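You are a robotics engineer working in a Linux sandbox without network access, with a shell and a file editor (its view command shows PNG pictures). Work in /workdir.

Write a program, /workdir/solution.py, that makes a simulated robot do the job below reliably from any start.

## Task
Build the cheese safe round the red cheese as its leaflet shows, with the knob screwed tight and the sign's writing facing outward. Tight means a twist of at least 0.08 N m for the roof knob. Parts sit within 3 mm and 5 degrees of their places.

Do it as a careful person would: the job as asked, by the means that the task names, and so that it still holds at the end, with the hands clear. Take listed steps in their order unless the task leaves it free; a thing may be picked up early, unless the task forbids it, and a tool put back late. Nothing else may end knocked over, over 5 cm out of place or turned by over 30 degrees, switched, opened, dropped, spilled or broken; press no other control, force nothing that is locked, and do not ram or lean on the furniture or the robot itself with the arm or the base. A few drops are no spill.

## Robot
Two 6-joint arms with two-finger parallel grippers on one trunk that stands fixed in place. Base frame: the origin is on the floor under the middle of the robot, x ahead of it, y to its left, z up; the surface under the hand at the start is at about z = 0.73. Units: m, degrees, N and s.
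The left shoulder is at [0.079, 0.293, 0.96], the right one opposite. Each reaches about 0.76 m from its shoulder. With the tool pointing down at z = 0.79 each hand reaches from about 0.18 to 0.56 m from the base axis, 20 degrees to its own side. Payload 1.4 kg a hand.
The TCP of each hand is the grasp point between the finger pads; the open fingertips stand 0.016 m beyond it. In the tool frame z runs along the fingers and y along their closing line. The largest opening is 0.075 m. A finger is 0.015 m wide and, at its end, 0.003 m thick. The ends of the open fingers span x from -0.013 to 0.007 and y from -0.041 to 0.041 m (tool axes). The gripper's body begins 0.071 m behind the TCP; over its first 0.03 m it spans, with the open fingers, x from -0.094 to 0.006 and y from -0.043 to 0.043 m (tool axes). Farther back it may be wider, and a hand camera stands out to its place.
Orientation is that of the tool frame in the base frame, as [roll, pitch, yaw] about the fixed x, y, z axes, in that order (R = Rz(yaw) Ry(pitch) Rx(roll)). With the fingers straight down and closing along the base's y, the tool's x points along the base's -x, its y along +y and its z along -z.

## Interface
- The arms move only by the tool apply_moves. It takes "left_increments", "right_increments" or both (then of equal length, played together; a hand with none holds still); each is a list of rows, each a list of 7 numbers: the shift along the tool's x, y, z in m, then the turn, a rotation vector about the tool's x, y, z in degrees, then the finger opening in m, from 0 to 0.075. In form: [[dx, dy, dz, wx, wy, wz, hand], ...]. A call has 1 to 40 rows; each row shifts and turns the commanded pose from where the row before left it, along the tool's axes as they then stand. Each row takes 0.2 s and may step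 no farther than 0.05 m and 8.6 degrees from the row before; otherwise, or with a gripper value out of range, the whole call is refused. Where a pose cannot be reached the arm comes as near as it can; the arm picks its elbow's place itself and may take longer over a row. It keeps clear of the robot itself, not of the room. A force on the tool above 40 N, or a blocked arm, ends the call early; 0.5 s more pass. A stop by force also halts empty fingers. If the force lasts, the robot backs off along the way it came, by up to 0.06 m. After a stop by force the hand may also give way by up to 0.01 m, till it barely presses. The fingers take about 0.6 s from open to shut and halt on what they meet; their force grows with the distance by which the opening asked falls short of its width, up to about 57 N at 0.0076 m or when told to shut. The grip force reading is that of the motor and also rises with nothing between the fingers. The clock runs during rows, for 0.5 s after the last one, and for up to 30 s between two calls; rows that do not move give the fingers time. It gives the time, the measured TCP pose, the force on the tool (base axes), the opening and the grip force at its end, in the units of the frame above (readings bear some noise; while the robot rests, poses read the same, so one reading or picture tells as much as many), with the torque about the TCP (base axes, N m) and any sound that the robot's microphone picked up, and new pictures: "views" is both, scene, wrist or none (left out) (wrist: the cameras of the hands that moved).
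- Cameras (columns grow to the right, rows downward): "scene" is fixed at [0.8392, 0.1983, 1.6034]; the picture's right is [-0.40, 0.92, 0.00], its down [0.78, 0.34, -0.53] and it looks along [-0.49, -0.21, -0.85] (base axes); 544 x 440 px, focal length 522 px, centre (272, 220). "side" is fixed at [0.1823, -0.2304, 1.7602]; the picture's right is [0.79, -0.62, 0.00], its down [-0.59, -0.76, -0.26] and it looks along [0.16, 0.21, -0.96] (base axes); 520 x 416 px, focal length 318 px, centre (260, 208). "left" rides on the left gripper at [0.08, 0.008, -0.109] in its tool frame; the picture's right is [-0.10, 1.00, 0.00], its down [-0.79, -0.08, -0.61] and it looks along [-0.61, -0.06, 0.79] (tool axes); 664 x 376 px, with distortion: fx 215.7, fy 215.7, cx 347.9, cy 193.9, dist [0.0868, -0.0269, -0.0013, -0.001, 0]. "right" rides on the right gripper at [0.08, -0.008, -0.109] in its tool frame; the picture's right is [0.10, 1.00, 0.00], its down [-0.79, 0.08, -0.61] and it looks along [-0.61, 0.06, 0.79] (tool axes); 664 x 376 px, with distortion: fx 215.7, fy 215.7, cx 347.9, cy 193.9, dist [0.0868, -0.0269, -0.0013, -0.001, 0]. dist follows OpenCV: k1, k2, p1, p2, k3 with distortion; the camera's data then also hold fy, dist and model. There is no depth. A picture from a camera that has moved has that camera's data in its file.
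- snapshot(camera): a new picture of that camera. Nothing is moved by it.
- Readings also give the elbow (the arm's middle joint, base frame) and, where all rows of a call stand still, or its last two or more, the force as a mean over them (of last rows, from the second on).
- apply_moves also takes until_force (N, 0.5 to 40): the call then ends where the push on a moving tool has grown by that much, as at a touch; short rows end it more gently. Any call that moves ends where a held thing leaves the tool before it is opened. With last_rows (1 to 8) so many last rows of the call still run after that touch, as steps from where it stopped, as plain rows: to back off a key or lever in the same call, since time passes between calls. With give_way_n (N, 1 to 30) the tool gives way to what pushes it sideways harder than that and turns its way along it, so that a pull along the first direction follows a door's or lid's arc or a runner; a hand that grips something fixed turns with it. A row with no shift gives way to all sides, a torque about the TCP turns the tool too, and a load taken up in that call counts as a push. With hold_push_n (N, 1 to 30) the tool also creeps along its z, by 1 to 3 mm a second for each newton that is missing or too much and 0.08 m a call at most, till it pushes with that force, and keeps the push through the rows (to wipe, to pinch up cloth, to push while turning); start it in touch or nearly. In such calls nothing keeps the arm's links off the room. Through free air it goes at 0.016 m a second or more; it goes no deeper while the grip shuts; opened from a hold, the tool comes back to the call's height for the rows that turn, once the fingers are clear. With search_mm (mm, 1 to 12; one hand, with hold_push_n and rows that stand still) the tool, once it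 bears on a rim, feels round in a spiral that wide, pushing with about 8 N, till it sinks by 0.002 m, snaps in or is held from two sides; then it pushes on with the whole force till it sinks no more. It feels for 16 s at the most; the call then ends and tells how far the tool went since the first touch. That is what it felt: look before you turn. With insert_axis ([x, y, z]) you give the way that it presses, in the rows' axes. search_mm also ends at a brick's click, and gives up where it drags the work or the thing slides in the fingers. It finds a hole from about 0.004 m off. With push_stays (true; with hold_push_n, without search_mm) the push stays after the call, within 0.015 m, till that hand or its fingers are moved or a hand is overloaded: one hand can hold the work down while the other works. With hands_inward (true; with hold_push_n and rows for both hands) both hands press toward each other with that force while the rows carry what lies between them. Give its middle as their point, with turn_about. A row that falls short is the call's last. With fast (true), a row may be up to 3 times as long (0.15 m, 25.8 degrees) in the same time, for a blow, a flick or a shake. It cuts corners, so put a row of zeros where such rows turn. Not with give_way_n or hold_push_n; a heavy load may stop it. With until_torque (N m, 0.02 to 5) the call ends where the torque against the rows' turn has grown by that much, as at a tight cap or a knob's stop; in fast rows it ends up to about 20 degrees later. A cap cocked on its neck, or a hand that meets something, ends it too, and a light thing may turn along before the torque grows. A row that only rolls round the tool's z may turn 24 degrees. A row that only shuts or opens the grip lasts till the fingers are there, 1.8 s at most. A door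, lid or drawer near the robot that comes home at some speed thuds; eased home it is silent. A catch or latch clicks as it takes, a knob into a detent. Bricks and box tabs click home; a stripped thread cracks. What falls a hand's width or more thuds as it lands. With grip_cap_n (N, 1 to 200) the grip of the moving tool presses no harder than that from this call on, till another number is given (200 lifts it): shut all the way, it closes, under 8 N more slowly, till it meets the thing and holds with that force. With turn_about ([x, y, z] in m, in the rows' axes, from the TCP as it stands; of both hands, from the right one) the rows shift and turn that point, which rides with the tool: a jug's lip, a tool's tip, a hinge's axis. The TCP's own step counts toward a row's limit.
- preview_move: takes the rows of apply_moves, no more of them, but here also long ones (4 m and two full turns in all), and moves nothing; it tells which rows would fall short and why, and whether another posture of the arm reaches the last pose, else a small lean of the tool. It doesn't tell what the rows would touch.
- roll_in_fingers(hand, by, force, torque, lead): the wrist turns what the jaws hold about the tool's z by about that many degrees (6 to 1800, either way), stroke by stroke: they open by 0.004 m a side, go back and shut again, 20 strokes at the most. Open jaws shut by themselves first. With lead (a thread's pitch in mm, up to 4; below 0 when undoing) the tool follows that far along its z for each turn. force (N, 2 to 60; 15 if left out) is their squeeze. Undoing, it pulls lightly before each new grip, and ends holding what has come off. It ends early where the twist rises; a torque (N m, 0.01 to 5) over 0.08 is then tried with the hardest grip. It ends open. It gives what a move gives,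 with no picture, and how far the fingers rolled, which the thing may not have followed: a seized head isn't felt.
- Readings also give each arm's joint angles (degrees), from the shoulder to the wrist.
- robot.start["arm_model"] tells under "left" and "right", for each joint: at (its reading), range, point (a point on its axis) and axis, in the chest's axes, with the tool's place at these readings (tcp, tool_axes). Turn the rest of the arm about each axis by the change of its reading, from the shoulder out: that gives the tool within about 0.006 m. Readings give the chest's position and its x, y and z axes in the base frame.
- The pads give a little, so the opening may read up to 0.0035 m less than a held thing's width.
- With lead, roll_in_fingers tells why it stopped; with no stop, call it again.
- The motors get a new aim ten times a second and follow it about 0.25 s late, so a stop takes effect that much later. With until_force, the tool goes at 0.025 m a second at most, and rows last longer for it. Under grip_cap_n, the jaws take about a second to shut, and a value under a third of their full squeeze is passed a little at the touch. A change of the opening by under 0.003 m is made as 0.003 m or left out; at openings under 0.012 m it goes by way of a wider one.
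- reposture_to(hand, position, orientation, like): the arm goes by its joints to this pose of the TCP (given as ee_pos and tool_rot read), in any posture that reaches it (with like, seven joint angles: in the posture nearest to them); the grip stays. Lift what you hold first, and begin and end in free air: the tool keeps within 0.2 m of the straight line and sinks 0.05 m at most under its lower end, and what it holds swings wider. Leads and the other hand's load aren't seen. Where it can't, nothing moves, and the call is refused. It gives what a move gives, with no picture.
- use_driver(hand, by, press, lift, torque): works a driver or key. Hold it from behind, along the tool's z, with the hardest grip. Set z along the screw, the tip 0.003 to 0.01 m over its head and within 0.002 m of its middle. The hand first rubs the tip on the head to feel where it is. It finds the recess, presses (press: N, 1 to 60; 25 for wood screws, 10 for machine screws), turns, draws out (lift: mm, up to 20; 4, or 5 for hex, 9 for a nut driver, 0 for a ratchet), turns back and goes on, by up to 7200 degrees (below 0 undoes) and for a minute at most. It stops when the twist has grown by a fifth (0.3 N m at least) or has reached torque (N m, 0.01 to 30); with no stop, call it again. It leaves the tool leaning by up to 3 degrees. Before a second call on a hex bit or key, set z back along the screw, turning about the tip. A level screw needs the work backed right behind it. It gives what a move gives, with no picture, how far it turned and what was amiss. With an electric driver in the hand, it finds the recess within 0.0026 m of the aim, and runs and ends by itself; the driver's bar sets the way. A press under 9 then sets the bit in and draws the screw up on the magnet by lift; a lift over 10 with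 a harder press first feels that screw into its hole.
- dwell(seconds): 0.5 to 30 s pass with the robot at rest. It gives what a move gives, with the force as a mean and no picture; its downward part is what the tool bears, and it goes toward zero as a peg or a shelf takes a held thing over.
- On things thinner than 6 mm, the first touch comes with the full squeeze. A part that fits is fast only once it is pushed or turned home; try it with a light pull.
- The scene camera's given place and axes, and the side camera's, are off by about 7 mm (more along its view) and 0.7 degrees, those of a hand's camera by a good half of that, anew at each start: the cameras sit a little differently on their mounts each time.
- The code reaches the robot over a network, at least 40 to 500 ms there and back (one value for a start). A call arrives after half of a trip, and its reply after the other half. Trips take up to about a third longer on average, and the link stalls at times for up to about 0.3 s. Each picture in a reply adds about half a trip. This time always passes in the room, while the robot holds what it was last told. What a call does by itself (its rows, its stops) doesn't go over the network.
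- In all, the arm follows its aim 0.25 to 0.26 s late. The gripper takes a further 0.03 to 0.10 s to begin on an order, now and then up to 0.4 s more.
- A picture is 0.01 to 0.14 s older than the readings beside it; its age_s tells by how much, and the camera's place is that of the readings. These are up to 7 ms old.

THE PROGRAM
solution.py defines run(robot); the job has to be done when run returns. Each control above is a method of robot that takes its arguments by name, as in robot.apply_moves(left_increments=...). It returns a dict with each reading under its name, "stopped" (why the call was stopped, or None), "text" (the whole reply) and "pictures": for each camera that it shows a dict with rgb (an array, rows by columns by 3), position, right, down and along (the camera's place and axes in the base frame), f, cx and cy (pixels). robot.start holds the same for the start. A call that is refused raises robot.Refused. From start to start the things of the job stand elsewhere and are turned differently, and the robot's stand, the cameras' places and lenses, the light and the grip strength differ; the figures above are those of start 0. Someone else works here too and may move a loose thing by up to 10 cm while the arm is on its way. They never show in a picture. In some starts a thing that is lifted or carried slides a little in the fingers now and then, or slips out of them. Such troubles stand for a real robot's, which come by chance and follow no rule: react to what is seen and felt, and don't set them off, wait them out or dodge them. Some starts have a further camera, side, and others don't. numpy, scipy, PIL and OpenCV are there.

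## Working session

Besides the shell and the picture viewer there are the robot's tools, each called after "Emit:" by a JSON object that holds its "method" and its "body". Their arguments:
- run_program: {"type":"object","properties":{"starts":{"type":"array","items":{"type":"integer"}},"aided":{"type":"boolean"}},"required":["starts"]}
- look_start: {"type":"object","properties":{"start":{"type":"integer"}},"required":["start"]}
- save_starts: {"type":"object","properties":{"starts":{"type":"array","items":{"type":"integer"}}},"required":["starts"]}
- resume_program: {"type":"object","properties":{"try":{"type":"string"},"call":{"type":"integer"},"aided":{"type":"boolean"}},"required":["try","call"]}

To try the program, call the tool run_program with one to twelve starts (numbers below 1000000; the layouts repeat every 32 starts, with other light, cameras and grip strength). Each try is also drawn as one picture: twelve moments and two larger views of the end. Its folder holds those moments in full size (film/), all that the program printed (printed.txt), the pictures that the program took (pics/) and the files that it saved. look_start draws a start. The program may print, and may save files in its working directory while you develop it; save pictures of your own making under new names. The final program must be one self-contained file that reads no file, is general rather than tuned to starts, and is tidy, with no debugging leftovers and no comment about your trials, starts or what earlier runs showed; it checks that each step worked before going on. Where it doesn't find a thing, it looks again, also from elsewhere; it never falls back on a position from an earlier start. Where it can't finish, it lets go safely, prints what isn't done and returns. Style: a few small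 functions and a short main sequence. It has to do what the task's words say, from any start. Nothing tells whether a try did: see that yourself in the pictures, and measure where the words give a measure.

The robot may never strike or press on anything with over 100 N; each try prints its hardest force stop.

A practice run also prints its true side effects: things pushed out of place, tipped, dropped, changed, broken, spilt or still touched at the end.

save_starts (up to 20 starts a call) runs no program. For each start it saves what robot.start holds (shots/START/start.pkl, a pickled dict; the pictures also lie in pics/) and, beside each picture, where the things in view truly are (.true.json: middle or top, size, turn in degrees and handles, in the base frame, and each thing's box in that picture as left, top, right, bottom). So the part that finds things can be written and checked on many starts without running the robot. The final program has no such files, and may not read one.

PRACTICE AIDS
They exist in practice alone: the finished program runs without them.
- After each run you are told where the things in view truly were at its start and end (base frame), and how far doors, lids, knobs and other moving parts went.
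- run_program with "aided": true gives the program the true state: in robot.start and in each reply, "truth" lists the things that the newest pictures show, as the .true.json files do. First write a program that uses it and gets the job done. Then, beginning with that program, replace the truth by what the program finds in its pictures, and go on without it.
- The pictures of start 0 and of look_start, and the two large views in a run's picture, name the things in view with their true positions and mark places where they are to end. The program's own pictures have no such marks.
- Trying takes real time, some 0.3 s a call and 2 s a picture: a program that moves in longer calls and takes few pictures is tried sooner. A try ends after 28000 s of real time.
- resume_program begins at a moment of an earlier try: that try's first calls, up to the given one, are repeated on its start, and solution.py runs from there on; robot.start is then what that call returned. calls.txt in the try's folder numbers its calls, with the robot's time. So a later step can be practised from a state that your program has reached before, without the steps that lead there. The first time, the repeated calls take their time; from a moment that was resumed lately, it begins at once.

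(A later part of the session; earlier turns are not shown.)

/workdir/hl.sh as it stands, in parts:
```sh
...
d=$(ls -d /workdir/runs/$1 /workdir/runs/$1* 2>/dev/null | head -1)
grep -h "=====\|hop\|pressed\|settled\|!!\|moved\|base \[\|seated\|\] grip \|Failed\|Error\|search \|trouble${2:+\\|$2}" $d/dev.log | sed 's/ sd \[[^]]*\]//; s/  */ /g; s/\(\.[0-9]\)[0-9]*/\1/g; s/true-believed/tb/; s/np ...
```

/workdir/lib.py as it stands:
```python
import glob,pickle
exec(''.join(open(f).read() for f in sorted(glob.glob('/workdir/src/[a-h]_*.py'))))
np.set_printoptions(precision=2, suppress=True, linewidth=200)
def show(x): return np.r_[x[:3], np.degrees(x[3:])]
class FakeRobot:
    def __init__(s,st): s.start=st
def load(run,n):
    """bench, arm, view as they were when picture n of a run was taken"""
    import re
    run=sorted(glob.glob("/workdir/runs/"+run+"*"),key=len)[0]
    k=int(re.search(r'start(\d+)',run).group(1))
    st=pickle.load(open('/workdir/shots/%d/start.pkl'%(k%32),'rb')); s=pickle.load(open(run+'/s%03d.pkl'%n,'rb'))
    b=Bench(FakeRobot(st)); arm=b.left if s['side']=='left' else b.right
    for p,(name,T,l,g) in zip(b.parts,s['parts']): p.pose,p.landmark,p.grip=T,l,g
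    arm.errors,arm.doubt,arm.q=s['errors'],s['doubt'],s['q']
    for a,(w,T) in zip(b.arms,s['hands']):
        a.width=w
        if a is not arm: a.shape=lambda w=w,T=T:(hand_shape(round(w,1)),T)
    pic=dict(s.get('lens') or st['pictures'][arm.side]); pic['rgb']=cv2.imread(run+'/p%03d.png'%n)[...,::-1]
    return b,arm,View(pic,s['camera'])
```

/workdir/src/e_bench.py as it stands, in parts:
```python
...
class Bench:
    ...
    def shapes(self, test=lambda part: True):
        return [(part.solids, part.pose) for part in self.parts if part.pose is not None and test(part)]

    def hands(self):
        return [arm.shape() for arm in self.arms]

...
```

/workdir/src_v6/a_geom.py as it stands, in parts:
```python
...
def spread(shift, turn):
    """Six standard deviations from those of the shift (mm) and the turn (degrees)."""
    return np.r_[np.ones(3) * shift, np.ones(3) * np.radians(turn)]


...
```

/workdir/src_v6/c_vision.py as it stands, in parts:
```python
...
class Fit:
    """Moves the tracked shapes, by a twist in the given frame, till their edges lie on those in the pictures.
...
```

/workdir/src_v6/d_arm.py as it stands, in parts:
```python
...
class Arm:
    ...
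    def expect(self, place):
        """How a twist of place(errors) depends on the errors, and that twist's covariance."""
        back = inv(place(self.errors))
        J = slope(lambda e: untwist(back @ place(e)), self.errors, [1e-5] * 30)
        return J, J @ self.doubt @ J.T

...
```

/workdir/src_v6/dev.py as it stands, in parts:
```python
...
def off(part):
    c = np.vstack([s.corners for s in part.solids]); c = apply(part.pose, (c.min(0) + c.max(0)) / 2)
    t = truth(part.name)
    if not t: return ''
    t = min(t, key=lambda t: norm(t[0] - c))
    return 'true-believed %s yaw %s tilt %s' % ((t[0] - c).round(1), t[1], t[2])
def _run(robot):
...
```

```bash
cd /workdir; f() { sed 's/  */ /g; s/true-believed/tb/; s/np.float64//; s/array//g; s/\(\.[0-9]\)[0-9]*/\1/g; s/\[ /[/g' | cut -c1-${1:-200}; }; awk '/===== roof/,/===== knob/' runs/028_start35/dev.log | grep -v "fit \|step\|travel" | head -42 | f 150; echo; grep -B14 -A3 "held thing left" runs/028_start41/dev.log | grep -v "fit \|picture" | head -16 | f 150
```

```text
[448] ===== roof call 448 real 876
[448] grip roof right [-3. -1. 31.] lean 15 head 20 20 merit 35
[449] left 16 rows tool [-98.8 291.8 163.0] lag [2.6 -1.8 3.0] F [1. -1.2 1.3] w 26.9 t 837.8
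[450] left 3 rows tool [-98.9 291.9 161.8] lag [2.5 -1.7 1.8] F [0.3 -0.3 0.5] w 0.0 t 839.2
[451] right 10 rows tool [26.2 -216.5 93.9] lag [-0.9 2.2 1.4 ] F [0.1 0.8 2.1] w 23.0 t 842.0
[452] picture 92 right
[452] hover roof [0.0 -0.0 -0.0 0.0 0.0 0.0] tb [-0.1 0.1 -0.8] yaw -90.0 tilt 0
[453] right 6 rows tool [27.0 -217.9 56.2] lag [-0.4 1.3 4. ] F [0.6 -0.3 1.1] w 23.0 t 844.4
[454] right 9 rows tool [27.4 -219.1 52.8] lag [-0.0 0.1 0.6] F [0.4 0.2 0.9] w 23.0 t 846.8
[455] picture 93 right
[456] right 3 rows {'grip_cap_n': 200} tool [27.5 -219.1 52.4] lag [0.2 0.6 0.5] F [0.5 0.4 0.6] w 4.6 t 848.6
[456] gripped roof 4.6
[457] picture 94 right
[458] !! apply_moves stopped in row 6 (right hand): the held thing left the tool; the commanded pose is now the measured one []
[458] trouble the roof slipped from the fingers
[459] left 3 rows tool [-99.2 291.7 161.5] lag [2.2 -1.8 1.5] F [-0.7 0.2 -0.4] w 20.9 t 852.2
[460] left 8 rows tool [-98.5 291.3 204.0] lag [0.6 -0.4 -2.5] F [-1.5 0.2 -3.8] w 20.9 t 854.4
[461] left 9 rows tool [-97.4 291.2 207.4] lag [1.9 -0.5 0.8] F [1.2 0.1 0.1] w 20.9 t 856.8
[463] right 3 rows tool [24.6 -218.7 81.1] lag [-0.3 0.3 -0.9] F [0. -0.7 -0.6] w 20.9 t 859.5
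[464] right 6 rows tool [22.9 -218.8 120.9] lag [-1.8 -0.0 -5.2] F [0.9 -0.6 -1.7] w 20.9 t 861.3
[465] right 9 rows tool [24.2 -219.3 125.7] lag [-0.6 -0.5 -0.3] F [-4.2 0.1 -1. ] w 20.9 t 863.7
[466] picture 95 right
[466] base [-60.9 69.2 0. -0. 0. -0.5] [([-72.0, 70.0, 24.0], -91.0, 0)]
[467] picture 96 right
[467] search roof merit 1.1 (([22.2, -218.9, 21.1 ]), (0.0), 'tb [-0.3 -0.1 -0.6] yaw -90.0 tilt 0')
[467] grip roof right [-3. -1. 31.] lean 15 head 20 19 merit 35
[468] left 2 rows tool [-98.8 291.9 164.5] lag [2.2 -2.3 4.5] F [-2.2 -0.5 0.1] w 20.9 t 870.6
[469] left 3 rows tool [-98.8 291.8 163.4] lag [2.2 -2.4 3.4] F [0. 0.4 0. ] w 0.0 t 872.0
[470] right 2 rows tool [19.2 -218.1 89.9] lag [-0.5 1.9 -2.4] F [10.3 0.1 -0.4] w 23.9 t 873.3
[471] picture 97 right
[471] hover roof [0.4 0.1 0.3 -0.1 -0.0 0.0] tb [-0.7 -0.2 -1. ] yaw -90.0 tilt 0
[472] right 6 rows tool [22.1 -219.3 57.6] lag [1.7 0.3 5.1] F [-0.3 0.3 0.5] w 23.9 t 875.6
[473] right 9 rows tool [20.6 -218.9 51.5 ] lag [0.2 0.6 -1.2] F [2.9 -0.1 -0.7] w 23.9 t 878.1
[474] picture 98 right
[475] right 9 rows tool [20.3 -219.1 54.6] lag [0.5 1.2 0.8] F [1.5 0. 0.9] w 23.9 t 880.8
[476] right 3 rows {'grip_cap_n': 200} tool [20.3 -219.1 54.6] lag [0.5 1.1 0.8] F [-0.2 0.4 0.1] w 4.6 t 882.2
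[476] gripped roof 4.6
[477] picture 99 right
[478] right 6 rows tool [14.5 -220.0 77.1] lag [-4.6 0.5 -12.2] F [-1.5 0.3 -3.2] w 4.6 t 884.4
[479] picture 100 right
[479] follow 100 roof m 0.7 [-0.0 -0.0 -0.2 0.0 -0.2 -0.1] tb [-0.6 -0.1 -0.2] yaw -90.0 tilt 2 0.7/236 0.7/236 0.5/219 0.1/257 0.7/236 0.7/236
[480] right 17 rows tool [-62.3 68.8 194.1] lag [-1.4 -1.2 -5.3 ] F [-9.9 -6.8 -4.8] w 4.6 t 890.3

[629] stroke knob [0.3 0.4 11.6] tb [-1.4 -2.4 -0.3] yaw 84.0 tilt 0 [-63.6 73.9 -0.0 0.0 0. -0.0]
[630] left 7 rows tool [-63.8 73.9 164.2] lag [-0.7 -0.0 0.2] F [-7. 7.1 -1.5] w 51.6 t 1309.4
[631] left 9 rows tool [-64.3 73.7 160.6] lag [-1.2 -0.2 -3.3] F [2.2 -2.5 0.6] w 51.6 t 1312.0
[632] left 9 rows tool [-62.5 72.9 165.9] lag [0.3 -0.9 1.6] F [7.6 -8.4 2.9] w 51.6 t 1314.6
[633] left 3 rows {'grip_cap_n': 25} tool [-62.4 73.8 165.7 ] lag [0.4 -0.0 1.3] F [-3.5 2.8 0.5] w 30.7 t 1316.7
[634] left 8 rows tool [-57.2 71.4 166. ] lag [11.7 -6.1 12.2] F [4.3 -3.9 1. ] w 29.3 t 1319.5
[634] twist 0.0 29.3
[635] !! apply_moves stopped in row 5 (left hand): the held thing left the tool; the commanded pose is now the measured one []
[635] !! stopped at [-49.2 64.7 174.1] F [5.1 -3.8 0.6]
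[635] trouble stopped in row 5 (left hand): the held thing left the tool; the commanded pose is now the measured one
[636] left 3 rows tool [-49.3 64.5 174.1] lag [-0.1 -0.2 0. ] F [0.9 -0.1 0. ] w 26.1 t 1323.3
[637] left 8 rows tool [-51.7 66.3 209.9] lag [-2.3 1.6 -9.4] F [-1.2 1.8 -3.9] w 26.1 t 1325.6
[638] left 9 rows tool [-51.5 65.2 216.2] lag [-2.1 0.5 -3.0] F [-1.2 0.6 0.1] w 26.1 t 1328.1
```

```bash
cd /workdir; f() { sed 's/  */ /g; s/true-believed/tb/; s/np.float64//; s/array//g; s/\(\.[0-9]\)[0-9]*/\1/g; s/\[ /[/g' | cut -c1-${1:-200}; }; awk '/===== post 1/,/===== post 2/' runs/028_start48/dev.log | grep -v "fit \|picture\|travel" | head -64 | f 135
```

```text
[93] ===== post 1 call 93 real 213
[93] grip post left [0. 0. 74.] lean 50 head -0 -90 merit 31
[94] right 21 rows tool [-99.7 -205.9 158.8 ] lag [0.9 1.7 -1.2] F [1.8 -0.3 0.5] w 74.9 t 206.9
[95] right 3 rows tool [-100.5 -205.8 159.1] lag [0.1 1.8 -0.8] F [-0.7 0.1 -0.2] w 0.4 t 212.7
[96] left 15 rows tool [71.4 132.3 147.7] lag [0.5 -1.1 4.9 ] F [1.1 -1.2 1.7] w 43.3 t 217.2
[97] hover post [-0.1 -0.0 0.0 0.0 -0.1 -0.0] tb [0.1 -0. 0.7] yaw -180.0 tilt 0
[98] left 6 rows tool [71.2 132.8 106.5] lag [1.7 -0.0 4.6] F [0.6 -0.1 1.4] w 43.3 t 219.9
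[99] left 9 rows tool [67.5 133.2 100.3] lag [-1.8 0.4 -1.7] F [1.1 0. -0.6] w 43.3 t 222.5
[101] left 9 rows tool [70.2 133.2 102.8 ] lag [-1.2 0.7 -1.0] F [0.6 -1.1 -1.4] w 43.3 t 225.9
[102] left 3 rows {'grip_cap_n': 200} tool [69.9 133.4 102.5] lag [-1.4 0.9 -1.3] F [-1.6 0.4 0.1] w 23.2 t 227.5
[102] gripped post 23.2
[104] left 6 rows tool [69.2 134.4 128.7] lag [-1.7 2.3 -10.5] F [-7.1 4.2 -1.7] w 23.2 t 230.5
[105] follow 36 post m 0.8 [0.2 -0.1 0.2 -0.1 -0.0 -0.0] tb [0.1 0.1 0.3] yaw 180.0 tilt 1 0.8/284 0.8/283 0.7/285 0.7/267 0.8/283 0.8/
[106] left 20 rows tool [0.6 9.0 134.0] lag [-1.0 2.3 -14.6] F [5.7 -3.7 0.5] w 23.2 t 237.2
[107] left 1 rows tool [1.0 9.7 137.3] lag [-0.3 3.5 -10.6] F [10.9 -6.6 0.2] w 23.2 t 238.2
[108] left 9 rows tool [0.1 7.9 140.4] lag [-1.3 1.8 -7.3] F [-5.3 2.2 -0.8] w 23.2 t 240.8
[110] follow 37 post m 0.6 [-0.0 -0.0 0.0 -0.1 -0.0 -0.1] tb [-3.6 4.5 0.5] yaw 90.0 tilt 1 0.6/370 0.6/372 0.5/375 0.5/360 0.6/369 0.6
[111] left 14 rows tool [5.3 -2.6 143.1] lag [3.2 -1.3 5.0] F [6.5 -4.5 1.6] w 23.2 t 246.3
[111] step [5.4 -3.0 19.8 -0.5 -0.9 0.1] level 12
[112] left 2 rows tool [0.9 -0.0 137.9] lag [1.3 -1.2 4.8] F [7.5 -5.5 1.8] w 23.2 t 247.5
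[112] step [0.6 -0.1 14.5 -0.3 -0.6 0.0] level 7
[113] left 2 rows tool [-1.7 1.8 125.0] lag [-0.3 0.3 -2.9] F [5.4 -2.9 0.4] w 23.2 t 248.7
[113] step [-2.8 2.3 1.6 0.1 0.0 0.1 ] level 2
[114] left 2 rows tool [2.4 -0.9 130.3] lag [1.2 0.0 7.9] F [-5.1 3.2 -0.6] w 23.2 t 249.9
[114] step [2.6 -1.3 7. -0.5 -1.0 0.1] level -3
[114] sink [2.6 -1.3 7. -0.5 -1.0 0.1] level -3 tb [-3. 5.3 -0.2] yaw 90.0 tilt 2
[114] rim -7.0
[115] left 16 rows tool [0.7 6.6 134.2 ] lag [-1.1 0.7 -3.6] F [5.2 -2.6 -0.6] w 23.2 t 254.0
[115] step [-0.8 0.3 3.8 0.2 0.2 0.0] level 5
[116] left 2 rows tool [3.0 4.4 136.4] lag [0.1 -1.1 3.9] F [9.7 -5.4 0.3] w 23.2 t 255.2
[116] step [2.5 -2.6 6.0 -0.2 -0.5 0. ] level 0
[116] sink [2.5 -2.6 6.0 -0.2 -0.5 0. ] level 0 tb [-4.2 5.7 5.7] yaw 90.0 tilt 1
[117] left 13 rows tool [-0.8 10.1 125.3] lag [3.3 -3.6 11.3] F [7.4 -4.2 3.2] w 23.2 t 258.6
[117] press [-3.7 5.8 -11.0 1.6 1.1 0.4]
[118] left 7 rows tool [-2.0 8.6 122.4] lag [2.3 -5. 29.8] F [3.1 -0.7 5.5] w 23.2 t 260.8
[118] press [-4.9 1.9 7.0 0.0 1.1 0.0]
[118] tried 7.1 tb [-1. 6.3 8.7] yaw 90.0 tilt 1
[119] left 8 rows tool [2.9 5.8 158.9] lag [0.9 -0.0 4.3] F [-10.1 6.4 -1.5] w 23.2 t 263.2
[120] left 9 rows tool [2.8 6.1 155.8] lag [1. 0.2 1.0] F [5. -4.2 0.9] w 23.2 t 265.8
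[122] follow 39 post m 0.6 [-0.1 0.5 0.9 0.2 0.1 -0.0] tb [-6.2 8.2 7.2] yaw 90.0 tilt 1 0.6/385 0.6/384 0.5/382 0.5/379 0.6/386 0.5/38
[123] left 13 rows tool [1.3 -0.6 142.1] lag [-1.1 0.8 -2.6] F [10.1 -6.6 0.7] w 23.2 t 271.8
[123] step [0.3 -0.0 12.7 0.0 -0.1 -0.1] level 12
[124] left 2 rows tool [0.4 -0.2 134.5] lag [-1.3 1.0 -5.0] F [7.1 -4.8 1.1] w 23.2 t 273.0
[124] step [-0.5 0.3 5.0 0.0 -0.1 -0.0] level 7
[125] left 2 rows tool [-0.7 0.1 127.4] lag [-3.0 1.6 -6.9] F [-8.2 4.6 -2.1] w 23.2 t 274.2
[125] step [-2.1 0.9 -1.9 0.1 0.0 -0.0] level 2
[126] left 2 rows tool [0.5 -0.7 128.8 ] lag [-1.6 0.8 -0.1] F [-3.4 1.6 0. ] w 23.2 t 275.4
[126] step [-0.1 -0.4 -0.6 -0.1 -0.3 -0.0] level -3
[127] left 2 rows tool [0.8 -0.4 121.0] lag [-1.3 1.1 -3.0] F [5.9 -4.2 0.6] w 23.2 t 276.6
[127] step [-0.2 0.3 -8.3 0.1 -0.1 -0.0] level -8
[128] left 2 rows tool [0.5 -0. 110.9] lag [-1.6 1.5 -6.0] F [5.1 -2.2 -0.1] w 23.2 t 277.9
[128] step [-0.8 0.8 -18.5 0.1 0.1 -0.0] level -15
[129] left 3 rows tool [1.4 0.5 108.2] lag [-0.7 2.3 2.2] F [12. -6.1 2. ] w 23.2 t 279.3
[129] step [0.0 1.0 -21.1 -0.0 0.0 -0.0] level -26
[129] sink [0.0 1.0 -21.1 -0.0 0.0 -0.0] level -26 tb [-1.2 5.2 6.9] yaw 90.0 tilt 1
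[129] rim 21.2
[130] left 15 rows tool [4.3 2.3 122.1 ] lag [0.0 -1.7 6.7] F [-2. 1.6 1.6] w 23.2 t 283.1
[130] step [1.4 -3.8 13.8 -1.0 -0.4 -0.2] level 5
[131] left 2 rows tool [2.7 3.0 122.3] lag [-0.1 -3.3 12.0] F [4.9 -3.2 3.6] w 23.2 t 284.3
[131] step [0.1 -3.5 14.0 -1.4 -0.7 -0.3] level 0
[131] sink [0.1 -3.5 14.0 -1.4 -0.7 -0.3] level 0 tb [0.2 4.1 -13.3] yaw 90.0 tilt 2
[132] left 11 rows tool [3.8 2.5 122.0] lag [5.7 -9.3 23.3] F [7.2 -5.3 5.7] w 23.2 t 287.3
[132] press [1.0 -3.4 -0.2 -0.8 -0.5 -0.5]
[132] tried 28.8 tb [-0.9 4.5 -13. ] yaw 89.0 tilt 1
```

```bash
cd /workdir; for s in 35 41 51 63 39 44 42 48; do echo -n "$s: "; ./sm.sh 028_start$s | grep "^post\|^screen" | sed 's/ s[0-9N].*//; s/screen /s/; s/post /p/; s/@[0-9]*//; s/\(R-\?[0-9]*\)\.[0-9]/\1/g; s/F[0-9]*:/F/g; s/9[3-6]/x/g' | cut -c1-70| tr '\n' '|'; echo; grep "grip post\|grip screen" runs/028_start$s/dev.log | awk '{printf "%s%s ", substr($4,1,1), $(NF-5)}'; echo; done; grep "fit 3[789] \|fit 40 " runs/028_start48/dev.log | sed 's/  */ /g'; python3 pv.py 028_start48 37-40
```

```text
35: p1 R-0 15 -0|p2 R-0 -1|p3 R0 -0|p4 R0 -0|s1 R-0 102 x x x x R-0 x x x x x R-0 x x x x x R-0 -0|s2 R-0 -1|s3 R-0 x -1|s4 R-0 -1|
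l55 l35 l35 l30 l60 l40 l25 l25 
41: p1 R-0 -0|p2 R0 15 15 -0|p3 F-3.3 F3.5 R0 -0|p4 R0 -0|s1 R0 101 x -0|s2 R-0 -2|s3 R-0 -1|s4 R0 -1|
l50 l35 l25 l30 l55 l40 l20 l20 
51: p1 R0 -0|p2 F-4.6 R5 14 14 15 14 14 R-1 15 0|p3 R0 -0|p4 R0 -0|s1 R0 x x -1|s2 R-0 -2|s3 R0 -2|s4 R-0 -1|
l45 l25 l25 l30 l50 l35 l20 l20 
63: p1 R-1 -2|p2 R0 -0|p3 F-2.6 R3 0|p4 R0 0|s1 R0 -1|s2 R-0 -1|s3 R0 -1|s4 R0 -1|
l50 l35 l25 l30 l55 l40 l20 l20 
39: p1 R-0 -0|p2 R0 0|p3 F-3.5 R3 -0|p4 R0 -0|s1 R-0 x -1|s2 R-0 x x x -1|s3 R0 -1|s4 R0 -1|
l45 l35 l25 l25 l50 l30 l20 l20 
44: p1 R0 0|p2 R0 -0|p3 F3.1 R0 -0|p4 R-0 0|s1 R-0 -0|s2 R0 -1|s3 R0 x -1|s4 R0 -1|
l45 l35 l25 l30 l55 l30 l20 l20 
42: p1 R-0 -0|p2 R0 0|p3 F-3.3 F3.6 R0 0|p4 R-0 -0|s1 R0 -1|s2 R0 -1|s3 R0 -1|s4 R0 -0|
l40 l35 l25 l25 l50 l25 l15 l20 
48: p1 R-7 7 R21 29 29 14 29 29 F-11.3 F-3.3 !!@166 the post does not go i|p2 F-3.0 R-0 -1|p3 R1 14 14 14 15 -1|p4 R1 -1|s1 R-0 -3|s2 R0 x x x -3|s3 R0 -2|s4 R0 -2|
l50 l55 l35 l25 l30 l55 l50 l25 l25 
[109] fit 37 look m 0.52 n 254 s 2.6 [ 2.61 2.32 1.39 -0.57 0.17 0.44]
[109] fit 37 refit:base m 0.18 n 167 s 0.5 [-0.01 -0.31 0. 0. -0. 0.02]
[110] fit 38 look m 0.72 n 810 s 1.1 [ 1.3 -0.51 0.1 0.07 0.19 0.27]
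[110] fit 38 watch m 0.58 n 314 s 0.6 [ 0.21 0.52 0.04 -0.02 -0.03 0.08]
[121] fit 39 look m 0.53 n 229 s 3.6 [ 3.83 2.53 0.98 -0.72 0.47 0.72]
[121] fit 39 refit:base m 0.20 n 125 s 0.9 [ 0.26 -0.47 0. 0. -0. 0.12]
[122] fit 40 look m 0.72 n 831 s 0.4 [ 0.27 -0.29 -0.07 0.02 0.02 0.03]
[122] fit 40 watch m 0.59 n 315 s 0.4 [ 0.07 0.34 0.02 0.02 -0.06 0.04]
```

View /workdir/v/a.png

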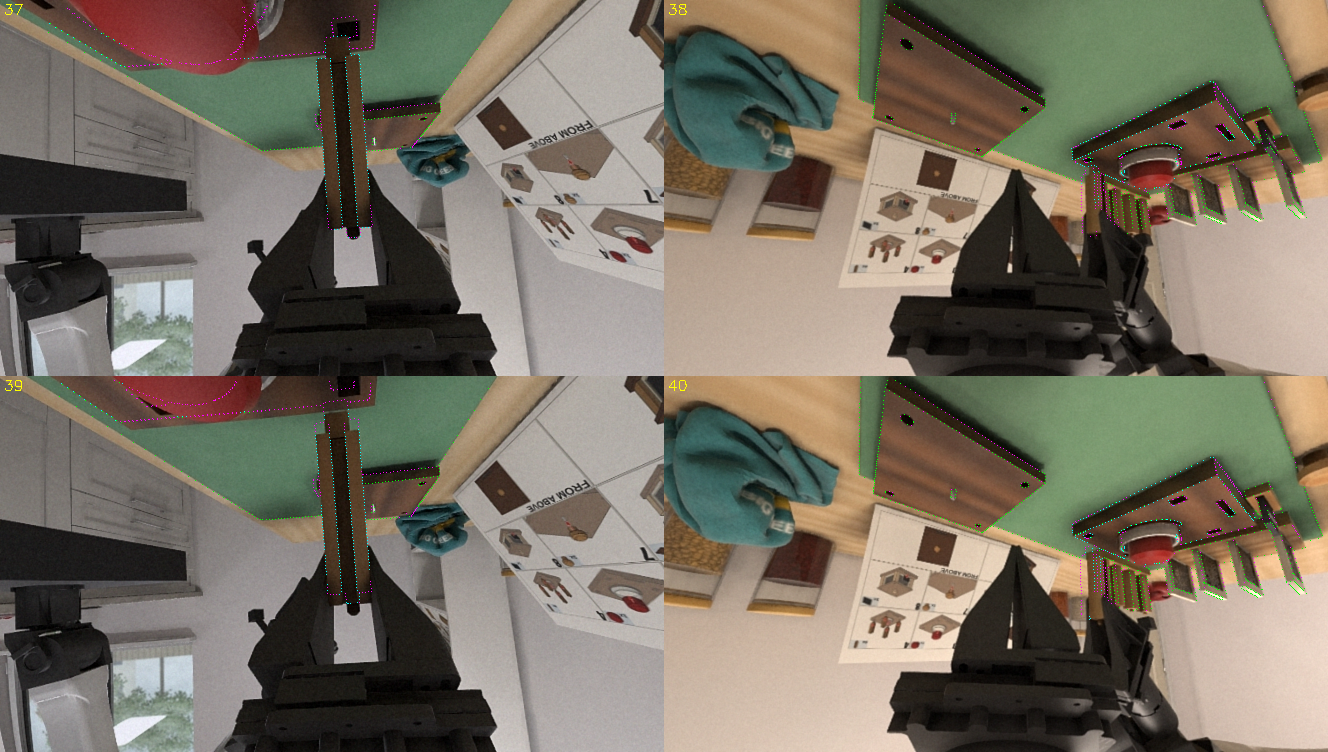

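```bash
cd /workdir; f() { sed 's/  */ /g; s/true-believed/tb/; s/np.float64//; s/array//g; s/\(\.[0-9]\)[0-9]*/\1/g; s/\[ /[/g' | cut -c1-${1:-200}; }; awk '/===== screen 1/,/===== screen 2/' runs/028_start35/dev.log | grep "fit \|follow\|sink" | f 110 | tail -44 | head -36; cat > t29.py <<'E'
from lib import *
import sys
for run,n in eval(sys.argv[1]):
    b,arm,view=load(run,n)
    marks, others = b.shapes(lambda p: p.landmark), b.shapes(lambda p: not p.landmark) + b.hands()
    D=arm.expect(arm.camera)[1]; print(run,n,'prior sd',show(np.sqrt(np.diag(D))))
    for name,doubt in (('now',2*(D+np.diag(spread(.7,.2)**2))),('x8',8*(D+np.diag(spread(.7,.2)**2))),('+4',2*(D+np.diag(spread(3,.7)**2))),('x20',20*(D+np.diag(spread(.7,.2)**2)))):
        fit=Fit([view],marks,others,view.camera,doubt); print('  ',name,'%.2f'%fit.match,fit.count,show(fit.twist))
E
OMP_NUM_THREADS=1 python3 t29.py "[('028_start48',37),('028_start48',39),('028_start48',41),('028_start48',43)]"
```

```text
[236] fit 62 look m 0.7 n 900 s 1.4 [-0.0 0.8 1.2 -0.2 -0.0 -0.0]
[236] fit 62 watch m 0.7 n 797 s 0.9 [0.3 0.2 0.1 0.0 -0.1 -0.1]
[236] follow 61 screen m 0.8 [-0.1 0.0 0.0 -0.1 0.0 0.0] tb [0. 1.5 0.4] yaw -90.0 tilt 0 0.8/232 0.8/235 0.7/
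[241] sink [1.6 -1.1 0.1 -0.3 -0.6 -0.2] level -8 tb [0.5 0.7 -0.1] yaw -90.0 tilt 1
[243] sink [1.1 -0.6 6.9 -0.1 -0.3 0.0] level 0 tb [0.7 1.3 0. ] yaw -90.0 tilt 0
[247] sink [3.4 -3.9 1.3 -1. -1.1 -0.2 ] level -10 tb [1.9 2.2 -0.3] yaw -90.0 tilt 1
[252] sink [3.9 -5.5 -0.5 -1.4 -1.6 -0.5] level -15 tb [1.9 0.8 0.6] yaw -90.0 tilt 2
[256] sink [3.2 -1.9 0.8 -0.7 -1.3 -0.2] level -10 tb [1.3 0.6 0.2] yaw -90.0 tilt 2
[260] sink [2.5 -2.3 0.8 -0.7 -1.1 -0.1] level -10 tb [1.2 1. 0.1] yaw -90.0 tilt 1
[263] fit 63 look m 0.8 n 187 s 1.3 [-0.3 1.3 -0.8 0.0 -0.0 -0.0]
[263] fit 63 refit:base m 0.8 n 147 s 0.7 [0.1 0.2 0. -0. 0. -0.1]
[264] fit 64 look m 0.7 n 901 s 1.3 [-1.2 0.3 0.1 -0.0 -0.0 0.0]
[264] fit 64 watch m 0.7 n 813 s 1.9 [0.6 -0.9 1.0 0.1 -0.1 -0.1]
[264] follow 63 screen m 0.9 [-0.0 0.3 0.0 0. 0.0 -0.0] tb [-0.4 0.7 0.2] yaw -90.0 tilt 0 0.9/230 0.9/230 0.7
[269] sink [1.9 -3.5 0.5 -0.6 -0.8 -0.1] level -8 tb [2.2 1.8 0.5] yaw -90.0 tilt 1
[273] sink [5.8 -2.2 -0.2 -0.5 -1.4 -0.1 ] level -10 tb [1.7 1. 1.2] yaw -90.0 tilt 2
[277] sink [3.8 -0.9 0.1 -0.6 -1.0 0.0] level -10 tb [1.2 -0.2 0.9] yaw -90.0 tilt 1
[281] sink [3.2 -2.3 0.3 -0.6 -0.9 -0.0] level -10 tb [1.4 0.2 0.7] yaw -90.0 tilt 1
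[285] sink [5.3 -2. -0.0 -0.5 -1.3 -0.0] level -10 tb [1.3 0.3 1. ] yaw -90.0 tilt 2
[289] sink [1.5 -1.3 0.1 -0.4 -0.6 -0.0] level -10 tb [1.5 0.6 -0.1] yaw -90.0 tilt 1
[292] fit 65 look m 0.8 n 187 s 0.8 [-0.4 0.7 -0.4 0.0 -0.0 -0.0]
[292] fit 65 refit:base m 0.8 n 152 s 0.4 [0.0 0.2 0. -0. 0. -0.0]
[293] fit 66 look m 0.7 n 906 s 1.3 [-1.2 0.2 0.0 -0.0 0.0 0.0]
[293] fit 66 watch m 0.7 n 813 s 1.8 [0.6 -1.0 1.0 0.1 -0.1 -0.1 ]
[293] follow 65 screen m 0.8 [0.0 -0.1 0.7 -0.1 0.0 0.1 ] tb [0.2 0.6 0.2] yaw -90.0 tilt 0 0.8/231 0.8/231 0.
[298] sink [2.7 -3.7 0.7 -0.9 -0.7 -0.2] level -8 tb [1.4 1.7 0.3] yaw -90.0 tilt 1
[302] sink [3.8 -2.5 -0.4 -0.6 -1.2 -0.1] level -10 tb [1.1 1.9 0.4] yaw -90.0 tilt 1
[306] sink [4.3 -1.7 -0.1 -0.5 -1.0 -0.0] level -10 tb [0.9 0.6 1.1] yaw -90.0 tilt 1
[310] sink [4.6 -3.0 0.2 -0.9 -1.0 -0.3] level -10 tb [1. -0.1 0.8] yaw -90.0 tilt 1
[314] sink [4.6 -2.8 -0.2 -0.7 -1.3 -0.1] level -10 tb [2. 1.9 0.3] yaw -90.0 tilt 2
[318] sink [1.5 -1.9 -0.1 -0.6 -0.7 -0.2] level -10 tb [0.9 0.7 0.2] yaw -90.0 tilt 1
[321] fit 67 look m 0.8 n 191 s 0.7 [-0.2 0.7 0.2 0.0 -0.0 -0.0]
[321] fit 67 refit:base m 0.8 n 159 s 0.2 [0.0 0.1 0. -0. 0. -0.0]
[322] fit 68 look m 0.7 n 900 s 1.1 [-1.1 0.2 -0.0 -0.0 0.0 0.0]
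[322] fit 68 watch m 0.7 n 809 s 2.0 [0.3 -1.2 1.2 0.1 -0.1 -0.0]
[322] follow 67 screen m 0.9 [0.0 0.1 0.6 0.1 -0.0 -0. ] tb [-0.1 0.8 0.2] yaw -90.0 tilt 0 0.9/236 0.9/236 0.
028_start48 37 prior sd [0.87 0.95 0.88 0.18 0.19 0.29]
   now 0.52 253 [ 2.59  2.33  1.44 -0.57  0.17  0.45]
   x8 0.76 255 [ 6.23  2.49  5.32 -0.4   0.02 -0.1 ]
   +4 0.76 255 [ 6.3   2.49  5.35 -0.39  0.01 -0.11]
   x20 0.76 255 [ 6.31  2.48  5.36 -0.39  0.01 -0.11]
028_start48 39 prior sd [0.89 0.92 1.1  0.15 0.19 0.25]
   now 0.53 229 [ 3.81  2.54  0.92 -0.72  0.47  0.72]
   x8 0.78 234 [10.8   3.78  7.74 -0.22  0.06 -0.16]
   +4 0.79 234 [11.45  3.79  7.84 -0.2  -0.03 -0.22]
   x20 0.79 234 [11.4   3.81  7.83 -0.2  -0.03 -0.21]
028_start48 41 prior sd [0.95 0.92 1.17 0.15 0.2  0.25]
   now 0.66 277 [ 2.01  0.47  2.92 -0.06 -0.13 -0.42]
   x8 0.67 282 [ 2.19  0.97  5.33  0.08 -0.09 -0.48]
   +4 0.67 283 [ 2.21  0.97  5.35  0.08 -0.08 -0.49]
   x20 0.67 282 [ 2.21  0.97  5.35  0.08 -0.09 -0.49]
028_start48 43 prior sd [0.77 0.83 0.86 0.12 0.15 0.2 ]
   now 0.78 250 [ 2.63  2.22  2.9  -0.   -0.03 -0.06]
   x8 0.79 246 [ 2.83  2.28  2.94  0.02 -0.06 -0.08]
   +4 0.79 246 [ 2.88  2.34  2.92  0.03 -0.07 -0.08]
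   x20 0.79 246 [ 2.87  2.34  2.92  0.03 -0.07 -0.08]
```

```bash
cd /workdir; ls; wc -l src/*; cat build.sh; cat ed.py; cat o.py
```

```text
G.json
H.json
X.pkl
__pycache__
ba.py
ba_frames.pkl
ba_poses.pkl
baf.py
body.py
body2.py
build.sh
ce.py
ck.py
d1.txt
d2.txt
dr.sh
dry.py
dry_patch.py
e1.py
e2.py
e3.py
e4.py
e5.py
e6.py
e7.py
ed.py
errs.pkl
geo.py
hl.sh
kin.py
lg.sh
lib.py
mont.py
o.py
pics
plan.py
plot.py
pv.py
reach.py
res.sh
runs
shape.py
shots
sm.sh
solution.py
src
src_old
src_v4
src_v5
src_v6
start0
t1.py
t10.py
t11.py
t12.py
t13.py
t14.py
t15.py
t16.py
t17.py
t18.py
t19.py
t2.py
t20.py
t21.py
t22.py
t23.py
t24.py
t25.py
t26.py
t27.py
t28.py
t29.py
t3.py
t4.py
t5.py
t6.py
t7.py
t8.py
t9.py
tr.py
v
vis.py
x1.py
  186 src/a_geom.py
   67 src/b_kit.py
  163 src/c_vision.py
  231 src/d_arm.py
  115 src/dev.py
  233 src/e_bench.py
  257 src/f_hands.py
  200 src/g_steps.py
   31 src/h_main.py
 1483 total
#!/bin/bash
# usage: build.sh [experiment file | final]
cd /workdir
if [ "$1" = final ]; then cat src/[a-h]_*.py > solution.py
else cat src/[a-h]_*.py $1 src/dev.py > solution.py; fi
python3 -m py_compile solution.py && wc -l solution.py
def sub(p,a,b,cnt=1):
    p=p if '.' in p else __import__('glob').glob('/workdir/src/'+p+'_*.py')[0]
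    s=open(p).read(); assert s.count(a)>=1,(p,a); open(p,'w').write(s.replace(a,b) if cnt==0 else s.replace(a,b,cnt))
def between(p,a,b,new):
    p=p if '.' in p else __import__('glob').glob('/workdir/src/'+p+'_*.py')[0]
    s=open(p).read(); i=s.index(a); j=s.index(b,i) if b else len(s); open(p,'w').write(s[:i]+new+s[j:])

OPT = dict()
```

```bash
cd /workdir; cat src/a_geom.py src/b_kit.py
```

```text
"""Builds the cheese safe: dish, cheese, posts, screens, roof, knob and sign, in the leaflet's order.

Lengths are in mm. The board frame has its origin on the table under the middle of the base's ring,
x away from the robot and z up. The hand cameras are located by fitting the edges of a model of the
kit to their pictures, and every fit also refines a model of that arm's errors.
"""
from contextlib import suppress
from functools import lru_cache
from itertools import accumulate

import cv2
import numpy as np
from numpy.linalg import inv, norm
from scipy.ndimage import gaussian_filter1d
from scipy.spatial.transform import Rotation


class Failed(Exception):
    """A step could not be done."""


class Stopped(Failed):
    """The robot ended a move early."""


class Awkward(Failed):
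    """No grip takes a part from where it lies to where it is wanted."""


# ---------------------------------------------------------------- poses

DOWN = np.array([0, 0, -1.])


def pose(turn=np.eye(3), place=(0, 0, 0)):
    T = np.eye(4)
    T[:3, :3], T[:3, 3] = turn, place
    return T


def twist(x):
    return pose(cv2.Rodrigues(np.array(x[3:], float))[0], x[:3])


def untwist(T):
    return np.r_[T[:3, 3], Rotation.from_matrix(T[:3, :3]).as_rotvec()]


def at(x=0, y=0, z=0, yaw=0):
    return twist([x, y, z, 0, 0, np.radians(yaw)])


def aim(place, heading=0, lean=0):
    """Tool pose with the fingers leaning from straight down toward the heading."""
    return at(*place, heading) @ tipped(180 - lean)


def gap(A, B):
    """Shift and turn, in the common axes, that take pose A to pose B."""
    return np.r_[B[:3, 3] - A[:3, 3], Rotation.from_matrix(B[:3, :3] @ A[:3, :3].T).as_rotvec()]


def nudged(T, step):
    return pose(twist(step)[:3, :3] @ T[:3, :3], T[:3, 3] + step[:3])


def raised(T, height):
    return at(z=height) @ T


def tipped(angle):
    return twist([0, 0, 0, 0, np.radians(angle), 0])


def tilt(T):
    return np.degrees(np.arccos(np.clip(T[2, 2], -1, 1)))


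def heading_of(tool):
    return np.degrees(np.arctan2(-tool[0, 1], tool[1, 1]))


def apply(T, points):
    return np.asarray(points) @ T[:3, :3].T + T[:3, 3]


def cross(a, b):
    return a[..., [1, 2, 0]] * b[..., [2, 0, 1]] - a[..., [2, 0, 1]] * b[..., [1, 2, 0]]


def unit(v):
    return v / np.maximum(norm(v, axis=-1, keepdims=True), 1e-12)


def slope(f, x, steps):
    """Jacobian of f at x by forward differences."""
    here = f(x)
    return np.stack([(f(x + d) - here) / d.sum() for d in np.diag(steps)], -1)


def spread(shift, turn):
    """Six standard deviations from those of the shift (mm) and the turn (degrees)."""
    return np.r_[np.ones(3) * shift, np.ones(3) * np.radians(turn)]


def flat(shift, turn):
    """As spread, for a thing that can only slide and turn on the table."""
    return spread([shift, shift, .01], [.01, .01, turn])


# ---------------------------------------------------------------- shapes

class Solid:
    """Convex solid between two polygons. edges: 'all', the 'outline', the 'top' ones or 'none' show in pictures."""

    def __init__(self, low, high, colour, edges='all'):
        low, high = np.array(low, float), np.array(high, float)
        n = len(low)
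        k = np.arange(n)
        after = (k + 1) % n
        self.corners, self.colour = np.vstack([low, high]), np.array(colour, float)
        self.middle = self.corners.mean(0)
        self.radius = norm(self.corners - self.middle, axis=1).max()
        normals = np.vstack([np.cross(high[after] - low, high - low[after]),
                             np.cross(low, low[after]).sum(0), np.cross(high, high[after]).sum(0)])
        faces = np.vstack([(low + high + low[after] + high[after]) / 4, low.mean(0), high.mean(0)])
        self.normals = unit(normals * np.sign(((faces - self.middle) * normals).sum(1))[:, None])
        self.offsets = (self.normals * faces).sum(1)
        table = np.r_[np.c_[k + n, after + n, k, 0 * k + n + 1], np.c_[k, after, k, 0 * k + n],
                      np.c_[after, after + n, k, after]]
        self.edges, self.creased = table[:{'top': n, 'none': 0}.get(edges)], edges != 'outline'
        self.outline = np.vstack([np.linspace(a, b, int(norm(b - a) / 6) + 2) for a, b in self.corners[table[::1 + n // 8, :2]]])


def box(x0, x1, y0, y1, z0, z1, colour, edges='all'):
    outline = [(x0, y0), (x1, y0), (x1, y1), (x0, y1)]
    return Solid([(*p, z0) for p in outline], [(*p, z1) for p in outline], colour, edges)


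def block(x, y, half_x, half_y, z0, z1, colour, edges='all'):
    return box(x - half_x, x + half_x, y - half_y, y + half_y, z0, z1, colour, edges)


def drum(r0, r1, z0, z1, colour, x=0, y=0, edges='all'):
    n = 32 if r0 > 8 else 16
    a = np.arange(n) * 2 * np.pi / n
    ring = np.c_[np.cos(a), np.sin(a), 0 * a] * (1 + (np.pi / n) ** 2 / 3)
    return Solid(ring * r0 + [x, y, z0], ring * r1 + [x, y, z1], colour, edges)


def cast(scene, eye, rays):
    """First hits of rays on a list of (solids, pose): distance, index in the list, normal, colour."""
    count = len(rays)
    depth, which = np.full(count, np.inf), np.full(count, -1)
    normal, colour = np.zeros((count, 3)), np.tile(UNKNOWN, (count, 1))
    for index, (solids, T) in enumerate(scene):
        start, ways = apply(inv(T), eye), rays @ T[:3, :3]
        for solid in solids:
            to = solid.middle - start
            along = ways @ to
            i = np.flatnonzero((to @ to - along ** 2 < solid.radius ** 2) & (along - solid.radius < depth))
            if not len(i):
                continue
            rate = ways[i] @ solid.normals.T + 1e-12
            cut = (solid.offsets - solid.normals @ start) / rate
            entries = np.where(rate < 0, cut, -np.inf)
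            entry = entries.max(1)
            hit = (entry > 30) & (entry < np.minimum(depth[i], np.where(rate > 0, cut, np.inf).min(1)))
            i = i[hit]
            depth[i], which[i], colour[i] = entry[hit], index, solid.colour
            normal[i] = solid.normals[entries[hit].argmax(1)] @ T[:3, :3].T
    return depth, which, normal, colour * (.72 + .28 * np.clip(normal[:, 2:], -.5, 1)) ** 1.3


def clearance(ours, theirs, least=25):
    """Distance between two lists of (solids, pose), if it is under least; below 0 where they cut each other."""
    for scene, other in ((ours, theirs), (theirs, ours)):
        points = np.vstack([apply(T, solid.outline) for solids, T in other for solid in solids])
        low, high = points.min(0), points.max(0)
        for solids, T in scene:
            for solid in solids:
                middle, reach = apply(T, solid.middle), solid.radius + max(least, 0)
                if norm(middle - np.clip(middle, low, high)) < reach:
                    near = points[((points - middle) ** 2).sum(1) < reach ** 2] - T[:3, 3]
                    least = (near @ (T[:3, :3] @ solid.normals.T) - solid.offsets).max(1).min(initial=least)
    return least

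# ---------------------------------------------------------------- the kit

GREEN, WALNUT, PINE, LIME = (92, 130, 92), (128, 85, 65), (200, 150, 90), (215, 210, 195)
CHINA, WAX, SLATE, STEEL = (215, 213, 208), (150, 50, 44), (60, 60, 64), (170, 170, 170)
TABLE, HOLE, MESH, UNKNOWN = (200, 168, 120), (30, 20, 15), (120, 105, 85), (170., 155., 135.)
GROOVE = (100, 72, 38)

BOARD_TOP, BASE_TOP, POST_LENGTH, TENON, PITCH = 10, 34, 95, 15, 62
POST_TOP = BASE_TOP + POST_LENGTH
CORNERS = [(1, -1), (1, 1), (-1, -1), (-1, 1)]

BENCH = [box(-240, 500, -550, 700, -20, 0, TABLE, 'none'), box(-207.4, 116.8, -317.2, 341.7, 0, 10, GREEN),
         block(70.1, 220, 18, 105, 10, 27.8, PINE), block(-101, 252, 86, 65, 10, 30, PINE),
         block(-175, 117, 10, 32, 10, 22, PINE)]
BASE = [box(-101, 80, -80, 80, 10, 34, WALNUT), drum(43.5, 43.5, 34, 39, WALNUT),
        block(-89, 0, 3.2, 27, 33, 34.05, HOLE, 'top'),
        *[block(PITCH * a, PITCH * b, 7.5, 7.5, 33, 34.05, HOLE, 'top') for a, b in CORNERS]]
DISH = [drum(36.5, 38, 0, 20, CHINA), drum(33.8, 33.8, 19, 20.05, (125, 123, 120), edges='top')]
CHEESE = [drum(28, 28, 6, 36.5, WAX, edges='outline'), drum(23, 28, 0, 6, WAX, edges='none'),
          drum(28, 23, 36.5, 42, WAX, edges='top')]
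POST = [box(-12, 6, -12, 6, 0, 95, PINE), box(6, 12, -12, -4.2, 0, 95, PINE), box(-12, -4.2, 6, 12, 0, 95, PINE),
        box(4.2, 12, 4.2, 12, 0, 95, PINE), drum(4, 4, 95, 101.5, PINE, -1, -1), block(0, 0, 7, 7, -15, 0, PINE),
        box(6, 11.7, -4.2, 4.2, 0, 94, GROOVE, 'none'), box(-4.2, 4.2, 6, 11.7, 0, 94, GROOVE, 'none')]
SCREEN = [block(0, 0, 3.5, 55, 80.5, 94, LIME), block(0, 0, 3.5, 55, 0, 13.5, LIME),
          block(0, -48.2, 3.5, 6.8, 13.5, 80.5, LIME), block(0, 48.2, 3.5, 6.8, 13.5, 80.5, LIME),
          block(0, 0, .4, 42, 13, 81, MESH, 'none')]
ROOF = [block(0, 0, 80, 80, 0, 12, WALNUT), drum(2.5, 2.5, 12, 25, STEEL),
        *[drum(4.8, 4.8, 11, 12.05, HOLE, 63 * a, 63 * b, 'top') for a, b in CORNERS]]
KNOB = [drum(9, 9.5, 0, 17, PINE), drum(16, 16, 17, 26, PINE), drum(16, 12, 26, 30, PINE)]
SIGN = [block(0, 0, 2.5, 26, 0, 46, SLATE)]

# Sections of a finger in the tool frame: z, back x, front x, inner y, outer y.
FINGER = [(16, -4.2, 5.2, 0, 2.6), (9, -12.1, 5.6, 0, 4), (-9.4, -27.6, 5.1, .5, 7.3),
          (-51.9, -65.4, 6, 3.3, 23.9), (-63, -70, 7.5, 1.8, 23.7)]
PALM = [box(-94, 8, -50, 50, -101, -60, SLATE, 'none'), drum(32, 32, -230, -101, SLATE, -44, 0, 'none'),
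        box(77, 100, -19, 19, -131, -108, SLATE, 'none'), box(-20, 80, -12, 12, -128, -116, SLATE, 'none')]


@lru_cache(None)
def hand_shape(opening):
    solids = list(PALM)
    for side in (-1, 1):
        cuts = [[(x, side * (opening / 2 + y), z) for x, y in ((back, inner), (front, inner), (front, outer), (back, outer))]
                for z, back, front, inner, outer in FINGER]
        solids += [Solid(a, b, SLATE) for a, b in zip(cuts, cuts[1:])]
    return solids


class Part:
    """A thing on the bench. While held, pose follows the hand by grip; a landmark helps to locate the cameras.

    weight and squeeze are in N. rests are the ways in which it can lie, and wobble is how far (degrees) off them.
    source is the pose from which it was last taken, sunk how deep it stood in a holder there, and
    slack how far it may sit off its seat.
    """

    def __init__(self, name, solids, place=None, weight=0, squeeze=200, rests=(at(),), wobble=2, sunk=0, slack=3.5):
        self.name, self.solids, self.pose, self.weight, self.squeeze = name, solids, place, weight, squeeze
        self.rests, self.wobble, self.sunk, self.slack = rests, wobble, sunk, slack
        self.landmark, self.source, self.grip, self.width = place is not None, place, None, None
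        self.corners = np.vstack([solid.corners for solid in solids])
        self.middle = (self.corners.min(0) + self.corners.max(0)) / 2

    def resting(self, turn, x, y, z):
        """Its pose, turned like this, with its middle over x, y and its lowest point at z."""
        return at(*[x, y] - apply(turn, self.middle)[:2], z - apply(turn, self.corners)[:, 2].min()) @ turn
```

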